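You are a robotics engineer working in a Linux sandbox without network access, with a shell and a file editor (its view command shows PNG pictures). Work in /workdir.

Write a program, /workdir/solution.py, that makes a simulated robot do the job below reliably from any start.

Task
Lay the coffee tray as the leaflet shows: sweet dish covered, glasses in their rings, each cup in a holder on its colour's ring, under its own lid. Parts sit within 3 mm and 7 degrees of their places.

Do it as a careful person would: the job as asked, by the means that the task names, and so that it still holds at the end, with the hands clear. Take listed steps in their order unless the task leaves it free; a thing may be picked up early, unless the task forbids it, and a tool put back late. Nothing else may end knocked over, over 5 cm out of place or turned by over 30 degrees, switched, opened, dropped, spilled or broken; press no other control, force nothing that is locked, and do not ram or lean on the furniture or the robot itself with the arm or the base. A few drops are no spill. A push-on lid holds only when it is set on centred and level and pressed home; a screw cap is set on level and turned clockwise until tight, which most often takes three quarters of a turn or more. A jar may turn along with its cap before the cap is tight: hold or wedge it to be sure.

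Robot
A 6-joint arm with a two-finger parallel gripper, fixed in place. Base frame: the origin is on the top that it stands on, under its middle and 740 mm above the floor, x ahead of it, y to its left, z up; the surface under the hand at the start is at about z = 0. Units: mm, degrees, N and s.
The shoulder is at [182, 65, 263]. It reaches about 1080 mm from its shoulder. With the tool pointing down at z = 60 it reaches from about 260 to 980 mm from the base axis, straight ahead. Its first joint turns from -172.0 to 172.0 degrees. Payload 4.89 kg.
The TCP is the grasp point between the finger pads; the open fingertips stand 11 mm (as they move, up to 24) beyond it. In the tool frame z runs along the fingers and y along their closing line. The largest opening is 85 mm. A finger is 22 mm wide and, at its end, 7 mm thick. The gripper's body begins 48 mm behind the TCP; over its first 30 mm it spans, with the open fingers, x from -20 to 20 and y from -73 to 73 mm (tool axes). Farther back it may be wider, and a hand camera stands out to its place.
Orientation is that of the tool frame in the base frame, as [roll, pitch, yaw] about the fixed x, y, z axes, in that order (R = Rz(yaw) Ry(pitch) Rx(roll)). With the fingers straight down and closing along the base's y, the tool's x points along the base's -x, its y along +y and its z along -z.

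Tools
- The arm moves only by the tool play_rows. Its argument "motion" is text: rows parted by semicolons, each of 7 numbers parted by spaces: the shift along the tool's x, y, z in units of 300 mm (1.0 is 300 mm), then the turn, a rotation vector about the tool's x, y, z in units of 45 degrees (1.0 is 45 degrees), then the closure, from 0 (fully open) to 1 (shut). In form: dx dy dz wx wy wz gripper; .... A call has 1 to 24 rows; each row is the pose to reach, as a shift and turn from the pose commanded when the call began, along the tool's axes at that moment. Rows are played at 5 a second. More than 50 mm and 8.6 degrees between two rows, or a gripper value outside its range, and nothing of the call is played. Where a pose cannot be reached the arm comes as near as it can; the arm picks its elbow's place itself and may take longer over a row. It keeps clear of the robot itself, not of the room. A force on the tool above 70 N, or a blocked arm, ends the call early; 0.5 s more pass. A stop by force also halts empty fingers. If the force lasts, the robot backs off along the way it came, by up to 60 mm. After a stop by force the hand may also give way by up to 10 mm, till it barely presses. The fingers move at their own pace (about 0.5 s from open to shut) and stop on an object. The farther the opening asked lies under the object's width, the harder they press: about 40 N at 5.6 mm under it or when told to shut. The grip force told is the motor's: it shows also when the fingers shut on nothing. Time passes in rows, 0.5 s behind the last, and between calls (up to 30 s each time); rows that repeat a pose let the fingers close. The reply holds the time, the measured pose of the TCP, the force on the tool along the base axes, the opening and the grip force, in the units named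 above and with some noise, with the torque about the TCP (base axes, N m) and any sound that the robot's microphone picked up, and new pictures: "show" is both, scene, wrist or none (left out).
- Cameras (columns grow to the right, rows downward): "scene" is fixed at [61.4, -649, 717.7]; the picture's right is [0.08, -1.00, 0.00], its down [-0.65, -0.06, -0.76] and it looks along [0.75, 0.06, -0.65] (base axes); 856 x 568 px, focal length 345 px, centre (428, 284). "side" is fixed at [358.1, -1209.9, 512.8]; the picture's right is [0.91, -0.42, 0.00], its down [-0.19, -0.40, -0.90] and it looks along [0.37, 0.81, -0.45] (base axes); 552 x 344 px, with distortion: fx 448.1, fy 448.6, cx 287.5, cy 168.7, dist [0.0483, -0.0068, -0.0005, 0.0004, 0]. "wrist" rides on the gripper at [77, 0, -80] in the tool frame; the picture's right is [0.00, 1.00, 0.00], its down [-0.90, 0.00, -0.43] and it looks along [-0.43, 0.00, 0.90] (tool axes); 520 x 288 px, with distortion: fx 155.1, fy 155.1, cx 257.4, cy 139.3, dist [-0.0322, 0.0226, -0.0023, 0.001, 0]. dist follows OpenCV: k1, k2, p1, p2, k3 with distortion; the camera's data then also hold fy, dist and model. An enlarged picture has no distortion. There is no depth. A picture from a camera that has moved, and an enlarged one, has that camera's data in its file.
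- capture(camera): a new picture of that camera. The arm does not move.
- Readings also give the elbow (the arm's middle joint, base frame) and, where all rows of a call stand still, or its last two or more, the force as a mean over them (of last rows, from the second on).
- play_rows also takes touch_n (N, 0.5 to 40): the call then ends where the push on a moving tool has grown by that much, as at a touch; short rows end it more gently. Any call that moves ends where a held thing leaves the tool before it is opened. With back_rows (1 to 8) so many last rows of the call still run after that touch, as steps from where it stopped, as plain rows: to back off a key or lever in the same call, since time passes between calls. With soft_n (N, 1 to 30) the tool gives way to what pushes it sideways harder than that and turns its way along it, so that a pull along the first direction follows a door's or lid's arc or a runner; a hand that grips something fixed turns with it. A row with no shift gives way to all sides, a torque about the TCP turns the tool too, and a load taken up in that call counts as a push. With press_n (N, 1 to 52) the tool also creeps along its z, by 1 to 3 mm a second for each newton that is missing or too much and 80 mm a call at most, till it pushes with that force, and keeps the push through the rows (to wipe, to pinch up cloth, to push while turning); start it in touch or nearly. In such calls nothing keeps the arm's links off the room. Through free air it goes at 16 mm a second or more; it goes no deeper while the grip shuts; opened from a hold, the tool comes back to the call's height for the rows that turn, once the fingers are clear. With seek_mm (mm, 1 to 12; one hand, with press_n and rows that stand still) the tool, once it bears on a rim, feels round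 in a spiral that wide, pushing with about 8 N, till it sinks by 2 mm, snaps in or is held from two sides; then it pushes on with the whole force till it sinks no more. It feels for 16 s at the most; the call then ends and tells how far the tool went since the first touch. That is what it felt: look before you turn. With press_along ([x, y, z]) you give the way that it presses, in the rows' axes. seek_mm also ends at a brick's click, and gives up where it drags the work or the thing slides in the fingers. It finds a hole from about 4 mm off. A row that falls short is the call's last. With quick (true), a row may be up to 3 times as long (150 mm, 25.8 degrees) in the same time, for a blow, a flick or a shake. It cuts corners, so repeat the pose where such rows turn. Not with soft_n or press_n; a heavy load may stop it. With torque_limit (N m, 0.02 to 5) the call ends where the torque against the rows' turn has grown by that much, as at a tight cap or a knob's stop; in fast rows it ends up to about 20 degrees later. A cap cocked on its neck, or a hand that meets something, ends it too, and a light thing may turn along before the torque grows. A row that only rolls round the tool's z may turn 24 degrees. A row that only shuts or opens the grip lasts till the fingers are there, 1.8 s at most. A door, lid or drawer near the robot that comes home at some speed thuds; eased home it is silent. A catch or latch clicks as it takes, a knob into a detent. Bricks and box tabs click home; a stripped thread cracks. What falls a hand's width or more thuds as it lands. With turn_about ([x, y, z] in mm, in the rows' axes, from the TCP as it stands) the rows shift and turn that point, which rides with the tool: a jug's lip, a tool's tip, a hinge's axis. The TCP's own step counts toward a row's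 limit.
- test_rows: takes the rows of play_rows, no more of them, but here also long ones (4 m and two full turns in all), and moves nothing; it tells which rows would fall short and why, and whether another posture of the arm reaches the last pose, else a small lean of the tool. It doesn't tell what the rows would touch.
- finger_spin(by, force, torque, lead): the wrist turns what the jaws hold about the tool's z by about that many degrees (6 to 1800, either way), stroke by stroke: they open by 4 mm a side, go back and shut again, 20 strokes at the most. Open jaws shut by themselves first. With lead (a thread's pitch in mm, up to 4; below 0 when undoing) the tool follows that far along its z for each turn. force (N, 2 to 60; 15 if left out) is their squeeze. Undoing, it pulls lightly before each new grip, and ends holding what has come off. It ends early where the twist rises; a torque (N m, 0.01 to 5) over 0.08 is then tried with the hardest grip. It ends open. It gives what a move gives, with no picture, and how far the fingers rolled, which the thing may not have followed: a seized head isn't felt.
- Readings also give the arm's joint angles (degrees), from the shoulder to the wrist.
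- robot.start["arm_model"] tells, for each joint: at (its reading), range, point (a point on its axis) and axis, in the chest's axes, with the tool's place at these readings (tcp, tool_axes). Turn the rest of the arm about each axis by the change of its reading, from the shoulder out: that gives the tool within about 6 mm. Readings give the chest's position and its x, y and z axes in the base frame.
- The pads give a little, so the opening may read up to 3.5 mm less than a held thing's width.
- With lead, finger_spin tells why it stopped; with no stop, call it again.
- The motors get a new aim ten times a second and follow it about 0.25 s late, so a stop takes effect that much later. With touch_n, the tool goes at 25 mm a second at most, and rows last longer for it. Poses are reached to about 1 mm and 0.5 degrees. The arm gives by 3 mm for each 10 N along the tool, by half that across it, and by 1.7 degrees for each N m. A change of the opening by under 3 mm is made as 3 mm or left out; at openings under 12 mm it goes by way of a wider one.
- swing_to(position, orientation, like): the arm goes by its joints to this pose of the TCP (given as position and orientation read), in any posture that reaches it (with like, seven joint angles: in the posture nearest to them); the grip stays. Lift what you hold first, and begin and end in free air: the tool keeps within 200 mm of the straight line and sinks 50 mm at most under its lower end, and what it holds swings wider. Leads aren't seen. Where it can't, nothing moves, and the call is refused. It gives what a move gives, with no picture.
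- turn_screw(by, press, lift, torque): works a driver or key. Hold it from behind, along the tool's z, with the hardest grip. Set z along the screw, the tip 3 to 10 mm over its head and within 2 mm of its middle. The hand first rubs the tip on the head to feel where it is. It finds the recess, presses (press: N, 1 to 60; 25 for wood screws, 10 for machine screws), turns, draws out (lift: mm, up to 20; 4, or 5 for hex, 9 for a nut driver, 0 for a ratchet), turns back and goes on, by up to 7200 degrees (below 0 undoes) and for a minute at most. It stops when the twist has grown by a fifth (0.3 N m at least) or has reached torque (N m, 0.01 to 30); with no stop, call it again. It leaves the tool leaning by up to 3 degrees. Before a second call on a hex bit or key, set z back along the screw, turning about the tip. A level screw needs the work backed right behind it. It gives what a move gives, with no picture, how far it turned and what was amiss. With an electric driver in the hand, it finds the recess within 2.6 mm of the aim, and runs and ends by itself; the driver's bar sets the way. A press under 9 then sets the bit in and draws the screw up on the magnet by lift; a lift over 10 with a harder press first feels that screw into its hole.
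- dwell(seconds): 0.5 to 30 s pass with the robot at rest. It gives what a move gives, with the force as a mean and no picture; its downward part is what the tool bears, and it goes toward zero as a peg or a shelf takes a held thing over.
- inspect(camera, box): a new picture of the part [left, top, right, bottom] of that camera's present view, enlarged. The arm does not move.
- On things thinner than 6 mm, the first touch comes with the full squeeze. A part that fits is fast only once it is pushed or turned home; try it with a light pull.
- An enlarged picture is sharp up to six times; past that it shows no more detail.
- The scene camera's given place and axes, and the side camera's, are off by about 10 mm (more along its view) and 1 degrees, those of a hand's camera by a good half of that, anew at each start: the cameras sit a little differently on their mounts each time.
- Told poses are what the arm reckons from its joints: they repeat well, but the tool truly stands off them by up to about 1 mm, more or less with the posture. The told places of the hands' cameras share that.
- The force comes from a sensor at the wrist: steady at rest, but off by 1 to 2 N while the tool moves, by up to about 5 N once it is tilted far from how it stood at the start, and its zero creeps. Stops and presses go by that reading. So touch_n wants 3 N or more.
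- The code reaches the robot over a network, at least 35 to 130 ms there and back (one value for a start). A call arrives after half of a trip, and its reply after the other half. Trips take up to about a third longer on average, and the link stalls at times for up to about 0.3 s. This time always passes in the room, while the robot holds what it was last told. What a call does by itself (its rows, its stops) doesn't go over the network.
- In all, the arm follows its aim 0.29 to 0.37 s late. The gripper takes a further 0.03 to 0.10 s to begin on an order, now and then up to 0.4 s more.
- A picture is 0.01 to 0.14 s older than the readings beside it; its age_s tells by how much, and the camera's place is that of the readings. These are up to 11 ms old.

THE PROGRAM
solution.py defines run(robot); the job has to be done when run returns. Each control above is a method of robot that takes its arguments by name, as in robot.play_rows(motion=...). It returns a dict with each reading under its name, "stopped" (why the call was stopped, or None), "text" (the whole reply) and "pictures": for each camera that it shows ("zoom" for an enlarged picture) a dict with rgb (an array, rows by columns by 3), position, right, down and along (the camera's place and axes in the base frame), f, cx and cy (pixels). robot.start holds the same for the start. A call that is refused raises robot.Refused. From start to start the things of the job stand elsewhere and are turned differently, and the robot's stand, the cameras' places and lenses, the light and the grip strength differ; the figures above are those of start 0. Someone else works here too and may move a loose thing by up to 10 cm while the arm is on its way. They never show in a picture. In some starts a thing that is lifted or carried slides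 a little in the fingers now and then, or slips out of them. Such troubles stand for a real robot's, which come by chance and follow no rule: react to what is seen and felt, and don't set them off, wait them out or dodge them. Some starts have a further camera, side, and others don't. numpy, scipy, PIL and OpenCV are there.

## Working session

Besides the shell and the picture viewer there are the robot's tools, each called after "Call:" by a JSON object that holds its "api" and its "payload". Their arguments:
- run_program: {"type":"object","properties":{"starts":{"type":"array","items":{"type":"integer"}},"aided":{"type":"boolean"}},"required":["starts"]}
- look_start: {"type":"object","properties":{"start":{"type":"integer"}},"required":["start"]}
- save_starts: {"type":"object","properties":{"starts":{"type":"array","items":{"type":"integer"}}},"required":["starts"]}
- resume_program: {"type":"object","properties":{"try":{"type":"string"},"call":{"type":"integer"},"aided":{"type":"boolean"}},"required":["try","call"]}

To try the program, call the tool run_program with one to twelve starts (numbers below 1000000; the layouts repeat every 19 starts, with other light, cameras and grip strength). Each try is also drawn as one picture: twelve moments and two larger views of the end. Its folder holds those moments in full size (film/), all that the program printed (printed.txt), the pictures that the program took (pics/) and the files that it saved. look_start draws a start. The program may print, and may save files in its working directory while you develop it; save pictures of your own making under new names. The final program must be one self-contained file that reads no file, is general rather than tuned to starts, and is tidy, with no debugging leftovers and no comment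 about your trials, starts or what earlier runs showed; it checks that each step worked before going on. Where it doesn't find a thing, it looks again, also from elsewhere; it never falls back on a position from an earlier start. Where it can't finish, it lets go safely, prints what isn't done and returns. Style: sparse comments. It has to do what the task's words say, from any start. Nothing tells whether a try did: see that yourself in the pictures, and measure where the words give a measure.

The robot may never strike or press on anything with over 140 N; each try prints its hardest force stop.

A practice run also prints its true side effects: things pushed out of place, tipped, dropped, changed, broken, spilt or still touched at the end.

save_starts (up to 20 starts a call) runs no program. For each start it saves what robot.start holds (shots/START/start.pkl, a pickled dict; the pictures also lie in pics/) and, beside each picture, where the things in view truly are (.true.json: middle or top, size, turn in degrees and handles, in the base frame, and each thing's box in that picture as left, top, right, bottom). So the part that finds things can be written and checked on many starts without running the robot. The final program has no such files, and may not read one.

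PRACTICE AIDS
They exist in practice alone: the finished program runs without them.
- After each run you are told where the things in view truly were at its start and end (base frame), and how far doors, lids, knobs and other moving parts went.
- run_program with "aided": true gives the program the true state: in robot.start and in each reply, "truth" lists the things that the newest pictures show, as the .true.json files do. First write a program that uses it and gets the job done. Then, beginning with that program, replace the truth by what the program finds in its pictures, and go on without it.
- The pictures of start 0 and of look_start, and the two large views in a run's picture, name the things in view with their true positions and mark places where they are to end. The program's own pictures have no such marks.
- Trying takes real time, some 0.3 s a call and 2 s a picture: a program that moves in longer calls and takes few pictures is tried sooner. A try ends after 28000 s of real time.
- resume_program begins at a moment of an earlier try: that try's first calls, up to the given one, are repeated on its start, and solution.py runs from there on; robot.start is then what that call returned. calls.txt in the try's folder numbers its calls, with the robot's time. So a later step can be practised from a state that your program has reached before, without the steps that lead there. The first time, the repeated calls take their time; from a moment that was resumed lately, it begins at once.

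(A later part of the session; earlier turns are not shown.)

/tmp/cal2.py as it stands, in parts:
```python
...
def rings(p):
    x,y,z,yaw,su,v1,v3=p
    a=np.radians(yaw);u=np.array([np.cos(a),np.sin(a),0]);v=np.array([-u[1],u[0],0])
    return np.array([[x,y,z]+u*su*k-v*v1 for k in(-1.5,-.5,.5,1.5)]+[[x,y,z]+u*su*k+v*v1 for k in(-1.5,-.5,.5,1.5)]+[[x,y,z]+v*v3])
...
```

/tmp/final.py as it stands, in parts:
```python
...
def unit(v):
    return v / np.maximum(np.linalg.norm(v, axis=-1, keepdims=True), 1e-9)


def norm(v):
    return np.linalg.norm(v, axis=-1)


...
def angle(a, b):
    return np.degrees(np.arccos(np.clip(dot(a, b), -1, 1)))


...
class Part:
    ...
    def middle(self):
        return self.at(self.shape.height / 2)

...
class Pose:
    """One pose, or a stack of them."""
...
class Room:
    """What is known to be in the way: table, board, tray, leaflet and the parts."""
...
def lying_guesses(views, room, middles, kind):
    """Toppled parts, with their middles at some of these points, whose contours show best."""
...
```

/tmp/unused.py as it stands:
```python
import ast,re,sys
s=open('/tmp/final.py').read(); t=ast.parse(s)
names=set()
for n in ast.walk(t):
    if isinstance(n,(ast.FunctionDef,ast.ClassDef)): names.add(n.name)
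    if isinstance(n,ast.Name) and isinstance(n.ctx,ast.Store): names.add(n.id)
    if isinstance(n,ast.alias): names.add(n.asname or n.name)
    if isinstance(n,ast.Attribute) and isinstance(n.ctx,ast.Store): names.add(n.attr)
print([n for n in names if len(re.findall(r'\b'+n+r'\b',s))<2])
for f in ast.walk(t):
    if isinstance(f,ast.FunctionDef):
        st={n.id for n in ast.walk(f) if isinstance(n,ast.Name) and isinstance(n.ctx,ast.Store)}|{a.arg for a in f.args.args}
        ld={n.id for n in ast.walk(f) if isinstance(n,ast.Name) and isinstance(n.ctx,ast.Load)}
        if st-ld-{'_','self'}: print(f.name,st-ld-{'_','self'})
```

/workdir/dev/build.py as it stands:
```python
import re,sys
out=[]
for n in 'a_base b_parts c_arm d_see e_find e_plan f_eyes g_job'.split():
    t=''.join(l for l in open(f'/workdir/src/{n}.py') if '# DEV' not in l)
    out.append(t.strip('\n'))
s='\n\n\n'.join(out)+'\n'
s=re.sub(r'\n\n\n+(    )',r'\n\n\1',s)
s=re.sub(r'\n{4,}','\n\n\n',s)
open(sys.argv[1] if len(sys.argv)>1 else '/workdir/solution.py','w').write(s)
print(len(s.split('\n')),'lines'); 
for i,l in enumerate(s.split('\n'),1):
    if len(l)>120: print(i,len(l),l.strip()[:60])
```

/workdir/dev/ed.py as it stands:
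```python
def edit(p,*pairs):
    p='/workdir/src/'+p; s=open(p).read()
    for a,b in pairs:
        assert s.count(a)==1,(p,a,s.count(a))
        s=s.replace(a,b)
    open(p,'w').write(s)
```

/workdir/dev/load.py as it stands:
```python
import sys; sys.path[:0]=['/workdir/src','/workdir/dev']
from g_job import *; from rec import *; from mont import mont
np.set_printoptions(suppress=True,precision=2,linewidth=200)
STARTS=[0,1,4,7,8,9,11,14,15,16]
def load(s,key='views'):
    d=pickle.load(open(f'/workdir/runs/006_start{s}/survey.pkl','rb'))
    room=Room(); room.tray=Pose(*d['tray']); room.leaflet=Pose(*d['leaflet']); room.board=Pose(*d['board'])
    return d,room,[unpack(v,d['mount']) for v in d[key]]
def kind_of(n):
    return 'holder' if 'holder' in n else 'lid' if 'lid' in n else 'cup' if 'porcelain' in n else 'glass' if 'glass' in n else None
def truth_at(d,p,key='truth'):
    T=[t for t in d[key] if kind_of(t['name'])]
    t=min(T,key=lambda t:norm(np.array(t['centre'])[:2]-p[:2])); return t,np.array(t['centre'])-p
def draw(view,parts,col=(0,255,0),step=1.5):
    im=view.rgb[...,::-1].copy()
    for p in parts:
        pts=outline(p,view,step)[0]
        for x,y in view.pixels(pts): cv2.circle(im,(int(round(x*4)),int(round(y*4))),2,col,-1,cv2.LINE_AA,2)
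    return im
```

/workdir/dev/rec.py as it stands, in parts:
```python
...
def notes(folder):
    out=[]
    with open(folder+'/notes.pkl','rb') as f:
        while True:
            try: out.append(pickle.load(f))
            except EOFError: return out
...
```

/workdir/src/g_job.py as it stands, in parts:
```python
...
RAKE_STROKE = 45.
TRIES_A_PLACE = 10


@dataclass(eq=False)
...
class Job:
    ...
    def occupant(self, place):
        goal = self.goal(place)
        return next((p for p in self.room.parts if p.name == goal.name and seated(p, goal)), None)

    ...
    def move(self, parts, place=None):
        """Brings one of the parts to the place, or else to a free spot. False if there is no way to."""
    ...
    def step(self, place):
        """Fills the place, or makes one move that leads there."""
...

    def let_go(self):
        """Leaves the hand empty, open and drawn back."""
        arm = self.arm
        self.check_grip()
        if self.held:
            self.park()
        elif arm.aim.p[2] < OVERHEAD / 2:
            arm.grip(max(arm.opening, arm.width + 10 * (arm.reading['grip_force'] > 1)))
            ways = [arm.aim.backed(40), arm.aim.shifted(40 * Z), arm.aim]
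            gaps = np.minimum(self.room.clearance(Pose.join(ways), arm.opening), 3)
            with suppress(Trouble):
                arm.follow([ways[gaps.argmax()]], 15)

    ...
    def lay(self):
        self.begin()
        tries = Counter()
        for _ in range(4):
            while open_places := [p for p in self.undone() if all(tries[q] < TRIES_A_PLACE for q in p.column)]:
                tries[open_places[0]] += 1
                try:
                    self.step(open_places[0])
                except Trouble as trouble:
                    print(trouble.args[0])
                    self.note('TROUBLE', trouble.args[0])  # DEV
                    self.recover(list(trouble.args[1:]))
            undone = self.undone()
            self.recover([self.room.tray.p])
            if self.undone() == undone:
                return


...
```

Call:
{"api": "run_program", "payload": {"starts": [84,87,103,106,110,117]}}

```text
start 84: the program ran to its end; ended at 722 s after 512 calls; force stops 0; side effects: none; picture: runs/037_start84/film.png
truly, at the start (base frame, mm): coffee tray middle [725.0, -315.0, 19.0], turned 45.0 degrees; cup holder middle [634.0, -524.0, 35.0], turned -147.0 degrees; blue porcelain cup middle [1014.0, -173.0, 36.0], turned -153.0 degrees; blue cup lid middle [554.0, -450.0, 34.0], turned 49.0 degrees; small water glass middle [564.0, -602.0, 45.0], turned 30.0 degrees; cup holder middle [946.0, -93.0, 35.0], turned 147.0 degrees; red porcelain cup middle [666.0, -628.0, 36.0], turned -22.0 degrees; red cup lid middle [938.0, -219.0, 34.0], turned 45.0 degrees; small water glass middle [480.0, -528.0, 45.0], turned 88.0 degrees; cup holder middle [418.0, -578.0, 35.0], turned -28.0 degrees; green porcelain cup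 middle [996.0, -34.0, 36.0], turned 45.0 degrees; green cup lid middle [424.0, -441.0, 34.0], turned -34.0 degrees; small water glass middle [823.0, -103.0, 45.0], turned 17.0 degrees; cup holder middle [874.0, -156.0, 35.0], turned 45.0 degrees; yellow porcelain cup middle [796.0, -481.0, 36.0], turned 134.0 degrees; yellow cup lid middle [1070.0, -110.0, 34.0], turned 102.0 degrees
truly, at the end (base frame, mm): coffee tray middle [725.0, -315.0, 19.0], turned 45.0 degrees; cup holder middle [744.0, -386.0, 39.0], turned -133.0 degrees; blue porcelain cup middle [691.0, -440.0, 53.0], turned -164.0 degrees; blue cup lid middle [689.0, -440.0, 93.0], turned 56.0 degrees; small water glass middle [595.0, -344.0, 49.0], turned 46.0 degrees; cup holder middle [850.0, -280.0, 39.0], turned 131.0 degrees; red porcelain cup middle [744.0, -387.0, 53.0], turned -7.0 degrees; red cup lid middle [744.0, -387.0, 93.0], turned 30.0 degrees; small water glass middle [702.0, -239.0, 49.0], turned 96.0 degrees; cup holder middle [691.0, -440.0, 39.0], turned 10.0 degrees; green porcelain cup middle [795.0, -335.0, 53.0], turned 32.0 degrees; green cup lid middle [797.0, -334.0, 93.0], turned -4.0 degrees; small water glass middle [649.0, -292.0, 49.0], turned -5.0 degrees; cup holder middle [796.0, -334.0, 39.0], turned 120.0 degrees; yellow porcelain cup middle [851.0, -281.0, 53.0], turned -180.0 degrees; yellow cup lid middle [852.0, -282.0, 93.0], turned 87.0 degrees
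there is no room for the hand to set the yellow cup down
the tray is laid
real 922 cpu 75 ['252', '170']

start 87: the program ran to its end; ended at 738 s after 533 calls; force stops 0; side effects: none; picture: runs/037_start87/film.png
truly, at the start (base frame, mm): coffee tray middle [654.0, -315.0, 19.0], turned 45.0 degrees; cup holder middle [310.0, -540.0, 35.0], turned -118.0 degrees; blue porcelain cup middle [724.0, 25.0, 23.0], turned -169.0 degrees; blue cup lid middle [665.0, -556.0, 34.0], turned 59.0 degrees; small water glass middle [397.0, -468.0, 45.0], turned 179.0 degrees; cup holder middle [913.0, -293.0, 35.0], turned 142.0 degrees; red porcelain cup middle [735.0, -480.0, 36.0], turned -60.0 degrees; red cup lid middle [837.0, -382.0, 34.0], turned 175.0 degrees; small water glass middle [513.0, -677.0, 45.0], turned 62.0 degrees; cup holder middle [363.0, -602.0, 35.0], turned -56.0 degrees; green porcelain cup middle [991.0, -223.0, 36.0], turned -73.0 degrees; green cup lid middle [316.0, -430.0, 28.0], turned -127.0 degrees; small water glass middle [747.0, -108.0, 45.0], turned 133.0 degrees; cup holder middle [803.0, -156.0, 35.0], turned 45.0 degrees; yellow porcelain cup middle [456.0, -544.0, 36.0], turned 40.0 degrees; yellow cup lid middle [864.0, -95.0, 34.0], turned 45.0 degrees
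truly, at the end (base frame, mm): coffee tray middle [654.0, -315.0, 19.0], turned 45.0 degrees; cup holder middle [778.0, -280.0, 39.0], turned -74.0 degrees; blue porcelain cup middle [620.0, -440.0, 53.0], turned 149.0 degrees; blue cup lid middle [619.0, -439.0, 93.0], turned 59.0 degrees; small water glass middle [631.0, -238.0, 49.0], turned 157.0 degrees; cup holder middle [673.0, -386.0, 39.0], turned 127.0 degrees; red porcelain cup middle [673.0, -386.0, 53.0], turned -52.0 degrees; red cup lid middle [673.0, -385.0, 93.0], turned 167.0 degrees; small water glass middle [526.0, -344.0, 49.0], turned 78.0 degrees; cup holder middle [620.0, -439.0, 39.0], turned -26.0 degrees; green porcelain cup middle [726.0, -333.0, 53.0], turned -51.0 degrees; green cup lid middle [726.0, -333.0, 93.0], turned -80.0 degrees; small water glass middle [578.0, -291.0, 49.0], turned 109.0 degrees; cup holder middle [726.0, -333.0, 39.0], turned -38.0 degrees; yellow porcelain cup middle [778.0, -280.0, 53.0], turned 78.0 degrees; yellow cup lid middle [778.0, -280.0, 93.0], turned 30.0 degrees
there is no room for the hand to set the blue cup down
the tray is laid
real 933 cpu 89 ['255', '172']

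start 103: the program ran to its end; ended at 733 s after 500 calls; force stops 0; side effects: none; picture: runs/037_start103/film.png
truly, at the start (base frame, mm): coffee tray middle [725.0, -315.0, 19.0], turned 45.0 degrees; cup holder middle [634.0, -524.0, 35.0], turned -147.0 degrees; blue porcelain cup middle [1014.0, -173.0, 36.0], turned -153.0 degrees; blue cup lid middle [554.0, -450.0, 34.0], turned 49.0 degrees; small water glass middle [564.0, -602.0, 45.0], turned 30.0 degrees; cup holder middle [946.0, -93.0, 35.0], turned 147.0 degrees; red porcelain cup middle [666.0, -628.0, 36.0], turned -22.0 degrees; red cup lid middle [938.0, -219.0, 34.0], turned 45.0 degrees; small water glass middle [480.0, -528.0, 45.0], turned 88.0 degrees; cup holder middle [418.0, -578.0, 35.0], turned -28.0 degrees; green porcelain cup middle [996.0, -34.0, 36.0], turned 45.0 degrees; green cup lid middle [424.0, -441.0, 34.0], turned -34.0 degrees; small water glass middle [823.0, -103.0, 45.0], turned 17.0 degrees; cup holder middle [874.0, -156.0, 35.0], turned 45.0 degrees; yellow porcelain cup middle [796.0, -481.0, 36.0], turned 134.0 degrees; yellow cup lid middle [1070.0, -110.0, 34.0], turned 102.0 degrees
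truly, at the end (base frame, mm): coffee tray middle [725.0, -315.0, 19.0], turned 45.0 degrees; cup holder middle [744.0, -386.0, 39.0], turned -133.0 degrees; blue porcelain cup middle [690.0, -439.0, 53.0], turned -154.0 degrees; blue cup lid middle [690.0, -439.0, 93.0], turned 57.0 degrees; small water glass middle [595.0, -344.0, 49.0], turned 46.0 degrees; cup holder middle [850.0, -281.0, 39.0], turned 132.0 degrees; red porcelain cup middle [743.0, -387.0, 53.0], turned -7.0 degrees; red cup lid middle [743.0, -387.0, 93.0], turned 30.0 degrees; small water glass middle [702.0, -238.0, 49.0], turned 97.0 degrees; cup holder middle [691.0, -439.0, 39.0], turned 10.0 degrees; green porcelain cup middle [796.0, -334.0, 53.0], turned 31.0 degrees; green cup lid middle [797.0, -334.0, 93.0], turned -4.0 degrees; small water glass middle [649.0, -292.0, 49.0], turned -5.0 degrees; cup holder middle [796.0, -334.0, 39.0], turned 121.0 degrees; yellow porcelain cup middle [849.0, -280.0, 53.0], turned 149.0 degrees; yellow cup lid middle [850.0, -280.0, 93.0], turned 87.0 degrees
the dish is not where it was
the tray is laid
real 931 cpu 80 ['250', '160']

start 106: the program ran to its end; ended at 760 s after 528 calls; force stops 0; side effects: none; picture: runs/037_start106/film.png
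truly, at the start (base frame, mm): coffee tray middle [654.0, -315.0, 19.0], turned 45.0 degrees; cup holder middle [310.0, -540.0, 35.0], turned -118.0 degrees; blue porcelain cup middle [724.0, 25.0, 23.0], turned -169.0 degrees; blue cup lid middle [665.0, -556.0, 34.0], turned 59.0 degrees; small water glass middle [397.0, -468.0, 45.0], turned 179.0 degrees; cup holder middle [913.0, -293.0, 35.0], turned 142.0 degrees; red porcelain cup middle [735.0, -480.0, 36.0], turned -60.0 degrees; red cup lid middle [837.0, -382.0, 34.0], turned 175.0 degrees; small water glass middle [513.0, -677.0, 45.0], turned 62.0 degrees; cup holder middle [363.0, -602.0, 35.0], turned -56.0 degrees; green porcelain cup middle [991.0, -223.0, 36.0], turned -73.0 degrees; green cup lid middle [316.0, -430.0, 28.0], turned -127.0 degrees; small water glass middle [747.0, -108.0, 45.0], turned 133.0 degrees; cup holder middle [803.0, -156.0, 35.0], turned 45.0 degrees; yellow porcelain cup middle [456.0, -544.0, 36.0], turned 40.0 degrees; yellow cup lid middle [864.0, -95.0, 34.0], turned 45.0 degrees
truly, at the end (base frame, mm): coffee tray middle [654.0, -315.0, 19.0], turned 45.0 degrees; cup holder middle [778.0, -281.0, 39.0], turned -74.0 degrees; blue porcelain cup middle [620.0, -438.0, 53.0], turned -25.0 degrees; blue cup lid middle [620.0, -438.0, 93.0], turned 59.0 degrees; small water glass middle [632.0, -238.0, 49.0], turned 161.0 degrees; cup holder middle [673.0, -387.0, 39.0], turned 127.0 degrees; red porcelain cup middle [674.0, -386.0, 53.0], turned -52.0 degrees; red cup lid middle [673.0, -386.0, 93.0], turned 167.0 degrees; small water glass middle [525.0, -345.0, 49.0], turned 77.0 degrees; cup holder middle [619.0, -439.0, 39.0], turned -32.0 degrees;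 green porcelain cup middle [725.0, -333.0, 53.0], turned -126.0 degrees; green cup lid middle [726.0, -333.0, 93.0], turned -80.0 degrees; small water glass middle [577.0, -292.0, 49.0], turned 110.0 degrees; cup holder middle [725.0, -333.0, 39.0], turned -30.0 degrees; yellow porcelain cup middle [779.0, -280.0, 53.0], turned 78.0 degrees; yellow cup lid middle [780.0, -280.0, 93.0], turned 30.0 degrees
there is no room for the hand to set the blue cup down
the tray is laid
real 985 cpu 98 ['249', '167']

start 110: the program ran to its end; ended at 798 s after 533 calls; force stops 0; side effects: none; picture: runs/037_start110/film.png
truly, at the start (base frame, mm): coffee tray middle [725.0, -244.0, 19.0], turned 45.0 degrees; cup holder middle [538.0, -368.0, 35.0], turned 129.0 degrees; blue porcelain cup middle [931.0, -124.0, 36.0], turned -134.0 degrees; blue cup lid middle [607.0, -444.0, 34.0], turned -74.0 degrees; small water glass middle [516.0, -594.0, 45.0], turned -5.0 degrees; cup holder middle [1040.0, -117.0, 35.0], turned -155.0 degrees; red porcelain cup middle [363.0, -352.0, 23.0], turned 74.0 degrees; red cup lid middle [929.0, -269.0, 34.0], turned -86.0 degrees; small water glass middle [492.0, -436.0, 45.0], turned 17.0 degrees; cup holder middle [416.0, -511.0, 35.0], turned -124.0 degrees; green porcelain cup middle [981.0, 35.0, 36.0], turned 129.0 degrees; green cup lid middle [571.0, -644.0, 34.0], turned -150.0 degrees; small water glass middle [810.0, -21.0, 45.0], turned 45.0 degrees; cup holder middle [874.0, -85.0, 35.0], turned 45.0 degrees; yellow porcelain cup middle [646.0, -580.0, 36.0], turned 100.0 degrees; yellow cup lid middle [819.0, 73.0, 28.0], turned 9.0 degrees
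truly, at the end (base frame, mm): coffee tray middle [725.0, -244.0, 19.0], turned 45.0 degrees; cup holder middle [743.0, -316.0, 39.0], turned 159.0 degrees; blue porcelain cup middle [690.0, -369.0, 53.0], turned -157.0 degrees; blue cup lid middle [691.0, -369.0, 93.0], turned -67.0 degrees; small water glass middle [755.0, -114.0, 49.0], turned 40.0 degrees; cup holder middle [850.0, -211.0, 39.0], turned 138.0 degrees; red porcelain cup middle [744.0, -316.0, 53.0], turned 141.0 degrees; red cup lid middle [744.0, -316.0, 93.0], turned -97.0 degrees; small water glass middle [702.0, -169.0, 49.0], turned 72.0 degrees; cup holder middle [690.0, -368.0, 39.0], turned -94.0 degrees; green porcelain cup middle [797.0, -263.0, 53.0], turned 109.0 degrees; green cup lid middle [797.0, -263.0, 93.0], turned -120.0 degrees; small water glass middle [648.0, -221.0, 49.0], turned 24.0 degrees; cup holder middle [797.0, -262.0, 39.0], turned -38.0 degrees; yellow porcelain cup middle [849.0, -210.0, 53.0], turned 129.0 degrees; yellow cup lid middle [849.0, -209.0, 93.0], turned 37.0 degrees
there is no room for the hand to take the red cup
there is no room for the hand to set the red cup down
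the tray is laid
real 995 cpu 91 ['253', '169']

start 117: the program ran to its end; ended at 759 s after 521 calls; force stops 0; side effects: none; picture: runs/037_start117/film.png
truly, at the start (base frame, mm): coffee tray middle [725.0, -315.0, 19.0], turned 45.0 degrees; cup holder middle [519.0, -410.0, 35.0], turned -132.0 degrees; blue porcelain cup middle [871.0, -31.0, 36.0], turned 45.0 degrees; blue cup lid middle [662.0, -610.0, 34.0], turned -135.0 degrees; small water glass middle [513.0, -507.0, 45.0], turned 160.0 degrees; cup holder middle [1010.0, -181.0, 35.0], turned 130.0 degrees; red porcelain cup middle [414.0, -456.0, 36.0], turned 161.0 degrees; red cup lid middle [938.0, -219.0, 34.0], turned 45.0 degrees; small water glass middle [344.0, -501.0, 45.0], turned -137.0 degrees; cup holder middle [444.0, -585.0, 35.0], turned 45.0 degrees; green porcelain cup middle [1037.0, -94.0, 36.0], turned -134.0 degrees; green cup lid middle [482.0, -660.0, 34.0], turned -74.0 degrees; small water glass middle [810.0, -92.0, 45.0], turned 45.0 degrees; cup holder middle [874.0, -156.0, 35.0], turned 45.0 degrees; yellow porcelain cup middle [707.0, -552.0, 36.0], turned 25.0 degrees; yellow cup lid middle [987.0, -34.0, 34.0], turned 172.0 degrees
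truly, at the end (base frame, mm): coffee tray middle [725.0, -315.0, 19.0], turned 45.0 degrees; cup holder middle [744.0, -387.0, 39.0], turned -94.0 degrees; blue porcelain cup middle [690.0, -439.0, 53.0], turned 14.0 degrees; blue cup lid middle [690.0, -439.0, 93.0], turned -123.0 degrees; small water glass middle [596.0, -345.0, 49.0], turned 175.0 degrees; cup holder middle [849.0, -281.0, 39.0], turned 167.0 degrees; red porcelain cup middle [744.0, -386.0, 53.0], turned -177.0 degrees; red cup lid middle [744.0, -387.0, 93.0], turned 30.0 degrees; small water glass middle [754.0, -185.0, 49.0], turned -92.0 degrees; cup holder middle [691.0, -439.0, 39.0], turned 67.0 degrees; green porcelain cup middle [796.0, -334.0, 53.0], turned -134.0 degrees; green cup lid middle [797.0, -334.0, 93.0], turned -44.0 degrees; small water glass middle [702.0, -239.0, 49.0], turned 97.0 degrees; cup holder middle [797.0, -334.0, 39.0], turned -22.0 degrees; yellow porcelain cup middle [850.0, -281.0, 53.0], turned 48.0 degrees; yellow cup lid middle [849.0, -281.0, 93.0], turned 157.0 degrees
the tray is laid
real 943 cpu 71 ['252', '167']
```

```bash
cd /workdir; cat dev/toff.py dev/ends.py; python dev/toff.py runs/037_*; for r in runs/037_*; do echo $r; grep '^!!' $r/log.txt | grep -v 'touch\|pushed\|push' | cut -c1-220 | head -5; grep -c 'leant' $r/log.txt; done; python dev/ends.py runs/037_*
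```

```text
import sys; sys.path[:0]=['/workdir/dev']
from load import *
from tstock import fake
import glob
for r in sys.argv[1:]:
    n=notes(r)[-1]; job=fake(n,n['room'].parts); out={}
    for pl in job.places:
        p=job.occupant(pl)
        if p: out.setdefault(pl.kind,[]).append(norm((p.middle-job.room.rings[pl.ring].foot)[:2]))
    dr=np.array([r_.foot for r_ in n['rings']])-job.room.tray.world(RINGS*[1,1,0])
    print(r[5:],' '.join(f"{k} {' '.join('%.1f'%x for x in v)} |" for k,v in out.items()),'rings',norm(dr).max().round(1))
import cv2,numpy as np,sys,glob,os
ims=[]
for r in sys.argv[1:]:
    if not os.path.exists(r+'/film.png'): continue
    i=cv2.imread(r+'/film.png')[600:,640:].copy(); cv2.putText(i,r[5:],(5,390),0,.7,(255,255,255),2); ims.append(i)
while len(ims)%2: ims.append(ims[0]*0)
cv2.imwrite('/tmp/m.png',np.vstack([np.hstack(ims[k:k+2]) for k in range(0,len(ims),2)]))
037_start103 dish 1.0 | cover 0.9 | glass 0.6 0.5 0.9 0.6 | holder 0.6 0.6 1.3 0.3 | cup 1.0 0.4 0.5 1.0 | lid 0.5 0.9 0.5 0.5 | rings 0.8
037_start106 dish 0.8 | cover 1.4 | glass 0.8 0.8 0.2 0.4 | holder 0.9 1.1 1.4 1.3 | cup 0.6 1.5 1.9 1.1 | lid 0.1 0.6 2.1 0.5 | rings 0.7
037_start110 dish 0.3 | cover 1.6 | glass 0.1 1.2 0.7 1.5 | holder 0.8 1.3 0.5 2.1 | cup 0.2 0.6 0.6 1.8 | lid 0.7 0.4 0.4 0.4 | rings 1.1
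037_start117 dish 1.0 | cover 1.1 | glass 1.4 0.2 0.3 0.8 | holder 0.5 0.8 1.0 0.2 | cup 1.0 0.9 0.6 0.2 | lid 0.8 0.2 1.0 0.5 | rings 0.9
037_start84 dish 0.7 | cover 1.5 | glass 0.5 0.6 0.8 0.6 | holder 0.5 0.7 1.7 0.9 | cup 1.1 1.4 0.9 2.7 | lid 0.7 1.1 0.9 2.7 | rings 0.8
037_start87 dish 1.2 | cover 1.2 | glass 0.1 0.8 0.7 0.4 | holder 0.4 0.4 0.7 0.8 | cup 0.7 1.0 0.6 1.7 | lid 1.1 0.3 1.2 1.3 | rings 0.8
runs/037_start103
0
runs/037_start106
0
runs/037_start110
0
runs/037_start117
0
runs/037_start84
0
runs/037_start87
0
```

View /tmp/m.png

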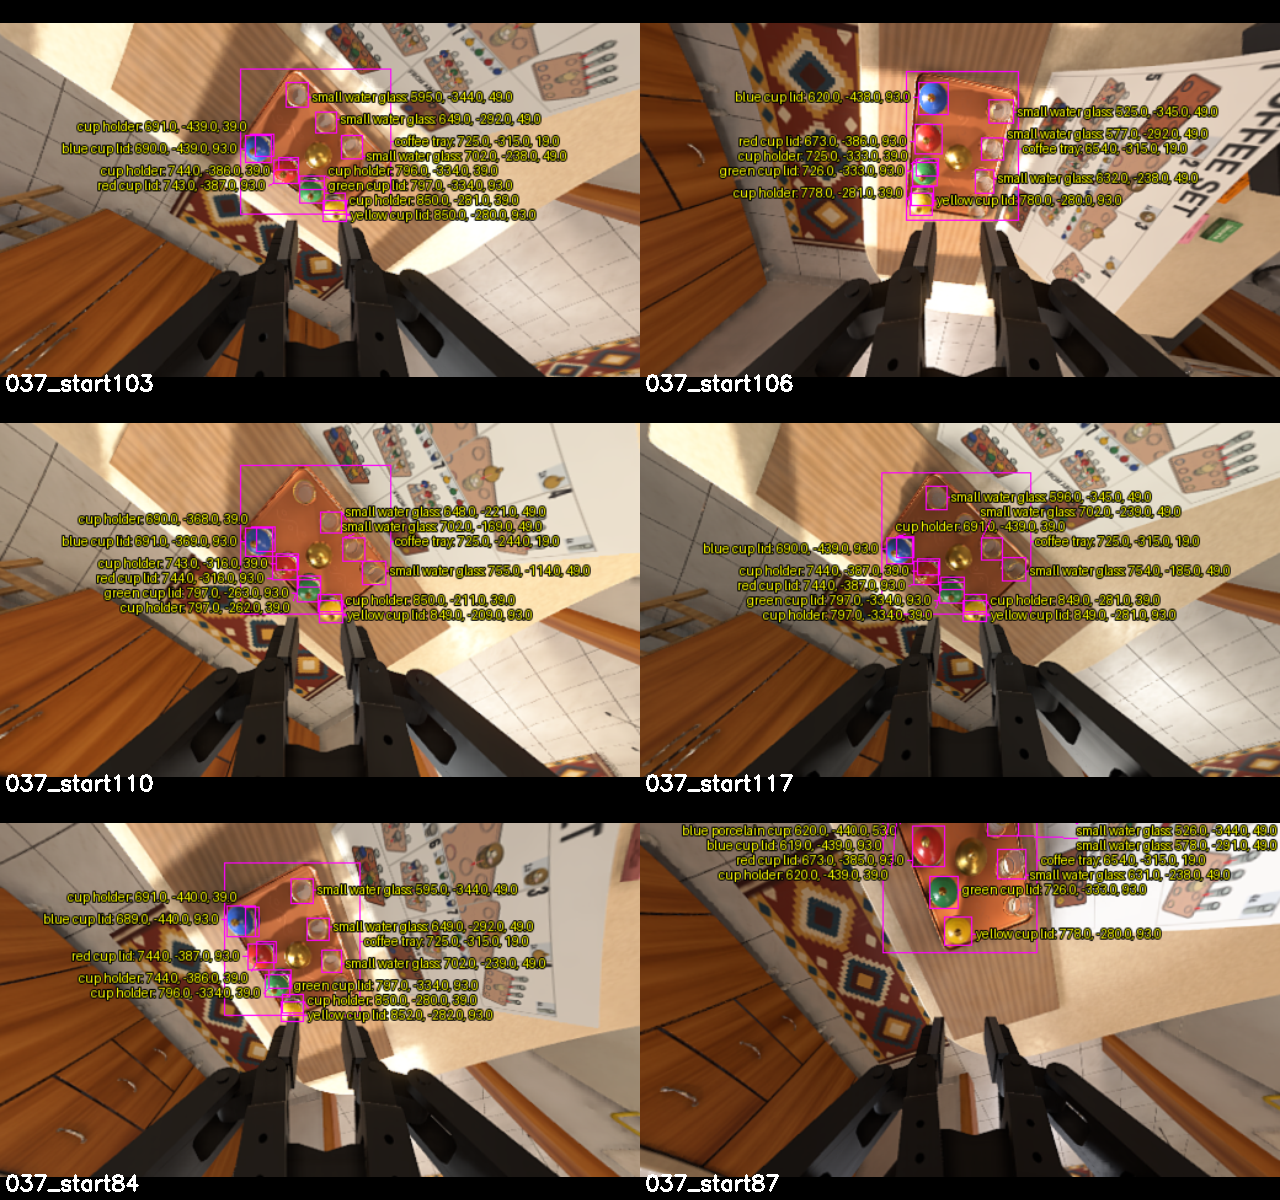

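```bash
cd /workdir && grep -v '  refit' runs/037_start84/log.txt | awk '/^MOVE/{f=($0~/yellow/)} f' | cut -c1-170; cat > /tmp/bias.py <<'E'
import sys,glob,re; sys.path[:0]=['/workdir/dev']
from load import *
# offsets after release, in the hand's heading frame, against the goal
rows=[]
for r in sorted(glob.glob('runs/03[4-7]_*')):
    try: N=notes(r)
    except Exception: continue
    for a,b in zip(N,N[1:]):
        if a['words'][0]=='held' and b['words'][0]=='look' and b['n']-a['n']==4:
            seen=b['parts'][1]; hand=Pose(*a['views'][0]['hand'])
            ring=min(b['rings'],key=lambda g:norm((g.foot-seen.foot)[:2]))
            d=(seen.middle-ring.foot)*[1,1,0]
            if norm(d)>6: continue
            ex=unit(hand.R[:,0]*[1,1,0]); ey=np.cross(Z,ex)
            held=a['parts'][1]; dh=(held.middle-ring.foot)*[1,1,0]
            rows.append((seen.kind,d@ex,d@ey,dh@ex,dh@ey,angle(hand.R[:,2],-Z),r))
pickle.dump(rows,open('/tmp/bias.pkl','wb'))
for k in SHAPES:
    A=np.array([r[1:6] for r in rows if r[0]==k])
    print(k,len(A),'after',A[:,:2].mean(0),A[:,:2].std(0),'held',A[:,2:4].mean(0),A[:,2:4].std(0),'p90/max',np.percentile(norm(A[:,:2]),[50,90,100]))
    L=A[A[:,4]>10]
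    if len(L): print('    leaning',len(L),L[:,:2].mean(0),L[:,:2].std(0))
E
python /tmp/bias.py
```

```text
MOVE yellow cup [795.9 -480.2 12.0] 0.00 lean 0.00 cost 0.00 True #365 t518
look yellow cup [-0.1 -0.8 0.0] 0.00 0.65 #367 t520
look yellow cup [-0.2 0.2 0.0] 0.00 0.67 #370 t523
grip 49.96 48.90 33.10 [-0.5 -0.4 0.2] #373 t528
carry [32.1 86.5 86.5 101.1] len 231.37 #374 t529
held [-4.7 0.8 -0.0] 0.36 free [-1.1 -3.2 -6.4] 4.52 0.65 #378 t537
seat holder [0.2 -0.0 0.0] 0.74 #379 t537
TROUBLE there is no room for the hand to set the yellow cup down #379 t537
carry [106.3 102.5 102.5 57.0] len 425.33 #379 t537
held [-3.8 -0.1 0.0] 0.42 free [0.2 -0.0 -5.7] 0.46 0.68 #383 t545
held [-0.3 -0.2 0.0] 0.67 free [-0.1 -0.4 -0.1] 0.36 0.68 #386 t550
touch True [-0.2 0.2 -0.3] [-0.3 -0.6 0.7] #386 t550
look yellow cup [-0.6 -0.4 0.0] 0.00 0.69 #390 t554

MOVE yellow cup [562.7 -560.3 12.0] 0.00 lean 0.00 cost 0.00 True #390 t554
look yellow cup [0.1 -0.1 0.0] 0.00 0.69 #392 t556
look yellow cup [-0.1 0.1 0.0] 0.00 0.70 #395 t558
grip 49.96 48.90 32.70 [-0.9 -0.4 2.8] #398 t563
carry [31.7 102.5 102.5 102.5 100.7] len 430.67 #399 t565
held [0.1 0.3 0.0] 0.65 free [0.4 0.2 0.3] 0.73 0.66 #403 t570
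seat holder [0.1 -0.1 0.0] 0.72 #404 t570
held [0.1 0.6 -0.0] 0.65 free [0.2 0.4 0.4] 0.71 0.66 #407 t577
touch True [0.9 -0.3 0.5] [-1.0 -0.5 1.0] #407 t577
look yellow cup [0.4 -0.1 0.0] 0.00 0.65 #411 t582

MOVE yellow lid [1070.1 -109.0 12.0] 0.00 lean 28.00 cost 5.50 True #474 t668
look yellow lid [-0.2 -0.5 0.0] 0.00 0.57 #476 t672
look yellow lid [0.2 -0.1 0.0] 0.00 0.60 #479 t674
grip 13.80 14.10 25.50 [-1.7 -0.7 1.9] #482 t679
carry [32.0 62.1 62.1 115.2] len 289.23 #483 t680
held [0.1 -0.6 -0.0] 0.60 free [0.7 -0.6 -0.7] 0.62 0.62 #487 t690
seat yellow cup [1.1 -0.1 0.0] 0.62 #488 t690
held [0.2 0.7 0.0] 0.52 free [1.1 0.6 -0.6] 1.47 0.54 #491 t695
touch True [0.7 -0.6 -0.2] [-1.6 -0.9 2.4] #491 t695
look yellow lid [-0.5 -0.5 0.0] 0.00 0.55 #495 t700
stock 18 {} #511 t719
dish 23 after [-0.08  0.04] [0.49 0.37] held [0.05 0.  ] [0.44 0.4 ] p90/max [0.58 0.82 1.03]
    leaning 2 [-0.51  0.26] [0.32 0.09]
cover 23 after [-0.37  0.17] [0.7  0.72] held [-0.22  0.08] [0.61 0.64] p90/max [1.06 1.56 1.67]
    leaning 6 [-0.91  0.07] [0.54 0.6 ]
glass 92 after [0.09 0.02] [0.61 0.51] held [ 0.07 -0.01] [0.52 0.57] p90/max [0.71 1.15 1.5 ]
holder 92 after [-0.16  0.04] [0.49 0.45] held [ 0.01 -0.04] [0.44 0.52] p90/max [0.6  1.06 1.51]
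    leaning 10 [-0.31 -0.03] [0.61 0.46]
cup 92 after [-0.03  0.07] [0.65 0.66] held [0.04 0.  ] [0.63 0.62] p90/max [0.78 1.34 2.14]
    leaning 15 [-0.27  0.25] [0.5  0.66]
lid 92 after [0.13 0.12] [0.72 0.67] held [-0.02  0.06] [0.85 0.65] p90/max [0.74 1.47 2.74]
    leaning 10 [-0.17  0.36] [1.03 0.61]
```

```bash
cd /workdir && python - <<'E'
import sys; sys.path[:0]=['dev']
from ed import edit
edit('g_job.py',
("""TRIES_A_PLACE = 10
""","""TRIES_A_PLACE = 10
OFF_CENTRE = 1.9
"""),
("""    def let_go(self):
""","""    def true_up(self, place):
        \"\"\"Sets the part of this place down anew if it sits far from its ring's middle.\"\"\"
        for _ in range(2):
            part = self.occupant(place)
            if part and norm((part.middle - self.room.rings[place.ring].foot)[:2]) > OFF_CENTRE:
                self.move([part], place)

    def let_go(self):
"""),
("""                    self.step(open_places[0])
""","""                    self.step(open_places[0])
                    self.true_up(open_places[0])
"""))
E
cat > solution.py <<'E'
import sys; sys.path[:0]=['/workdir/src','/workdir/dev']
import g_job, wrapper
g_job.OFF_CENTRE=0.35
run=wrapper.run
E
grep -n "def covered" -A3 src/g_job.py
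```

```text
105:    def covered(self, part):
106-        return any(part is self.occupant(p.below) and self.occupant(p) for p in self.places if p.below)
107-
108-    def take_stock(self, views, centre=None):
```

Call:
{"api": "run_program", "payload": {"starts": [84,105]}}

```text
start 84: the program ran to its end; ended at 1446 s after 1110 calls; force stops 0; side effects: none; picture: runs/038_start84/film.png
truly, at the start (base frame, mm): coffee tray middle [725.0, -315.0, 19.0], turned 45.0 degrees; cup holder middle [634.0, -524.0, 35.0], turned -147.0 degrees; blue porcelain cup middle [1014.0, -173.0, 36.0], turned -153.0 degrees; blue cup lid middle [554.0, -450.0, 34.0], turned 49.0 degrees; small water glass middle [564.0, -602.0, 45.0], turned 30.0 degrees; cup holder middle [946.0, -93.0, 35.0], turned 147.0 degrees; red porcelain cup middle [666.0, -628.0, 36.0], turned -22.0 degrees; red cup lid middle [938.0, -219.0, 34.0], turned 45.0 degrees; small water glass middle [480.0, -528.0, 45.0], turned 88.0 degrees; cup holder middle [418.0, -578.0, 35.0], turned -28.0 degrees; green porcelain cup middle [996.0, -34.0, 36.0], turned 45.0 degrees; green cup lid middle [424.0, -441.0, 34.0], turned -34.0 degrees; small water glass middle [823.0, -103.0, 45.0], turned 17.0 degrees; cup holder middle [874.0, -156.0, 35.0], turned 45.0 degrees; yellow porcelain cup middle [796.0, -481.0, 36.0], turned 134.0 degrees; yellow cup lid middle [1070.0, -110.0, 34.0], turned 102.0 degrees
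truly, at the end (base frame, mm): coffee tray middle [725.0, -315.0, 19.0], turned 45.0 degrees; cup holder middle [743.0, -386.0, 39.0], turned -96.0 degrees; blue porcelain cup middle [692.0, -439.0, 53.0], turned -161.0 degrees; blue cup lid middle [691.0, -439.0, 93.0], turned 57.0 degrees; small water glass middle [596.0, -345.0, 49.0], turned 46.0 degrees; cup holder middle [850.0, -280.0, 39.0], turned 141.0 degrees; red porcelain cup middle [743.0, -386.0, 53.0], turned -9.0 degrees; red cup lid middle [744.0, -386.0, 93.0], turned 30.0 degrees; small water glass middle [702.0, -239.0, 49.0], turned 97.0 degrees; cup holder middle [691.0, -440.0, 39.0], turned -4.0 degrees; green porcelain cup middle [797.0, -332.0, 53.0], turned 54.0 degrees; green cup lid middle [797.0, -333.0, 93.0], turned -4.0 degrees; small water glass middle [649.0, -292.0, 49.0], turned -4.0 degrees; cup holder middle [797.0, -334.0, 39.0], turned -30.0 degrees; yellow porcelain cup middle [851.0, -280.0, 53.0], turned 150.0 degrees; yellow cup lid middle [851.0, -280.0, 93.0], turned 87.0 degrees
the tray is laid
real 1575 cpu 107 ['256', '172']

start 105: the program ran to its end; ended at 1424 s after 1086 calls; force stops 0; side effects: none; picture: runs/038_start105/film.png
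truly, at the start (base frame, mm): coffee tray middle [583.0, -315.0, 19.0], turned 45.0 degrees; cup holder middle [372.0, -522.0, 35.0], turned 48.0 degrees; blue porcelain cup middle [694.0, -18.0, 36.0], turned -145.0 degrees; blue cup lid middle [406.0, -727.0, 34.0], turned 170.0 degrees; small water glass middle [261.0, -472.0, 45.0], turned 148.0 degrees; cup holder middle [852.0, -268.0, 35.0], turned 138.0 degrees; red porcelain cup middle [357.0, -400.0, 36.0], turned 62.0 degrees; red cup lid middle [798.0, -347.0, 34.0], turned -87.0 degrees; small water glass middle [472.0, -638.0, 45.0], turned 80.0 degrees; cup holder middle [502.0, -552.0, 35.0], turned 13.0 degrees; green porcelain cup middle [777.0, 19.0, 36.0], turned 71.0 degrees; green cup lid middle [306.0, -619.0, 34.0], turned 40.0 degrees; small water glass middle [669.0, -92.0, 45.0], turned 45.0 degrees; cup holder middle [733.0, -156.0, 35.0], turned 45.0 degrees; yellow porcelain cup middle [238.0, -548.0, 36.0], turned 152.0 degrees; yellow cup lid middle [793.0, -95.0, 34.0], turned 45.0 degrees
truly, at the end (base frame, mm): coffee tray middle [583.0, -315.0, 19.0], turned 45.0 degrees; cup holder middle [549.0, -440.0, 39.0], turned 62.0 degrees; blue porcelain cup middle [549.0, -440.0, 53.0], turned 176.0 degrees; blue cup lid middle [549.0, -440.0, 93.0], turned -168.0 degrees; small water glass middle [454.0, -345.0, 49.0], turned 172.0 degrees; cup holder middle [707.0, -280.0, 39.0], turned 129.0 degrees; red porcelain cup middle [602.0, -387.0, 53.0], turned 83.0 degrees; red cup lid middle [602.0, -387.0, 93.0], turned -102.0 degrees; small water glass middle [613.0, -186.0, 49.0], turned 118.0 degrees; cup holder middle [602.0, -386.0, 39.0], turned 52.0 degrees; green porcelain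 cup middle [655.0, -334.0, 53.0], turned 40.0 degrees; green cup lid middle [655.0, -334.0, 93.0], turned 78.0 degrees; small water glass middle [507.0, -291.0, 49.0], turned -2.0 degrees; cup holder middle [655.0, -333.0, 39.0], turned -23.0 degrees; yellow porcelain cup middle [708.0, -280.0, 53.0], turned -156.0 degrees; yellow cup lid middle [708.0, -281.0, 93.0], turned 30.0 degrees
the glass is not where it was
the tray is laid
real 1523 cpu 96 ['255', '168']
```

```bash
cd /workdir && python dev/toff.py runs/038_*; for r in runs/038_*; do grep '^MOVE' $r/log.txt | awk '{print $2,$3}' | sed 's/ \[.*//' | uniq -c | tr '\n' ';'; echo; grep '^!!' $r/log.txt | grep -v 'touch\|push' | cut -c1-200 | head -5; grep -c 'leant' $r/log.txt; done; grep -v '  refit' runs/038_start84/log.txt | awk '/^MOVE/{f=($0~/(green|yellow) cup/)} f' | grep 'MOVE\|touch\|seat\|carry' | cut -c1-150
```

```text
038_start105 dish 0.3 | cover 0.7 | glass 0.6 0.3 0.6 0.7 | holder 0.3 0.8 0.3 0.7 | cup 0.4 0.3 0.8 0.3 | lid 0.3 1.0 1.2 0.3 | rings 0.5
038_start84 dish 0.5 | cover 1.0 | glass 0.2 0.4 0.3 1.3 | holder 0.8 0.5 0.8 0.6 | cup 0.8 0.4 0.8 1.0 | lid 0.1 0.3 0.8 1.2 | rings 1.0
      3 dish;      3 cover;     13 glass;      9 holder;      1 red cup;      3 green cup;      3 blue cup;      3 yellow cup;      3 red lid;      3 green lid;      3 blue lid;      2 yellow lid;
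0
      3 dish;      3 cover;     12 glass;     10 holder;      3 red cup;      3 green cup;      3 blue cup;      3 yellow cup;      2 red lid;      2 green lid;      3 blue lid;      3 yellow lid;
0
MOVE green cup [995.5 -33.6 12.0] 0.00 lean 14.00 cost 2.00 True #706 t917
carry [33.0 72.9 72.9 102.0] len 362.77 #715 t931
seat holder [0.1 -0.2 0.0] 0.70 #720 t942
touch True [-0.5 -1.0 0.4] [-2.1 -0.5 1.3] #723 t948
MOVE green cup [796.8 -334.1 29.0] 0.00 lean 0.00 cost 0.00 True #727 t952
carry [49.3 101.3] len 57.35 #736 t963
seat holder [-0.3 0.5 0.0] 0.74 #740 t967
touch True [-0.1 0.2 0.6] [-1.5 -0.2 1.0] #743 t974
MOVE green cup [797.1 -332.6 29.0] 0.00 lean 0.00 cost 0.00 True #747 t978
carry [49.0 101.0] len 57.00 #756 t988
seat holder [0.3 -0.0 0.0] 0.75 #760 t992
touch True [1.6 2.0 -0.5] [-1.6 0.1 1.4] #763 t999
MOVE yellow cup [795.7 -480.2 12.0] 0.00 lean 0.00 cost 0.00 True #828 t1084
carry [32.7 86.5 86.5 101.7] len 232.23 #837 t1094
seat holder [-0.3 -0.2 0.0] 0.74 #842 t1103
touch True [-0.9 0.0 0.4] [-1.4 -0.1 1.6] #845 t1109
MOVE yellow cup [849.6 -279.1 29.0] 0.00 lean 0.00 cost 0.00 True #849 t1114
carry [49.5 101.5] len 57.28 #858 t1124
seat holder [-0.1 -0.1 0.0] 0.74 #862 t1128
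touch True [-0.3 0.1 0.5] [-1.3 -0.2 1.1] #865 t1135
MOVE yellow cup [850.0 -279.2 29.0] 0.00 lean 0.00 cost 0.00 True #869 t1139
carry [49.0 101.0] len 57.12 #878 t1149
seat holder [0.0 -0.0 0.0] 0.74 #882 t1153
touch True [0.3 0.4 0.4] [-1.7 0.1 1.2] #885 t1160
```

```bash
cd /workdir && python dev/build.py && cp solution.py /tmp/final.py && python /tmp/unused.py && grep -n 'DEV\|note(\|open(\|pickle\|truth\|sys\.' solution.py; grep -n 'OFF_CENTRE' solution.py; python - <<'E'
import sys; sys.path[:0]=['/workdir']
import solution as s, numpy as np
print(s.lying_guesses([], s.Room(), np.zeros((0,3)), 'cup'))
E
rm -rf __pycache__; md5sum solution.py
```

```text
1842 lines
['__len__', '__getitem__']
1418:OFF_CENTRE = 1.9
1777:            if part and norm((part.middle - self.room.rings[place.ring].foot)[:2]) > OFF_CENTRE:
[]
a3773409b3ab951b4f7a1494d6923264  solution.py
```

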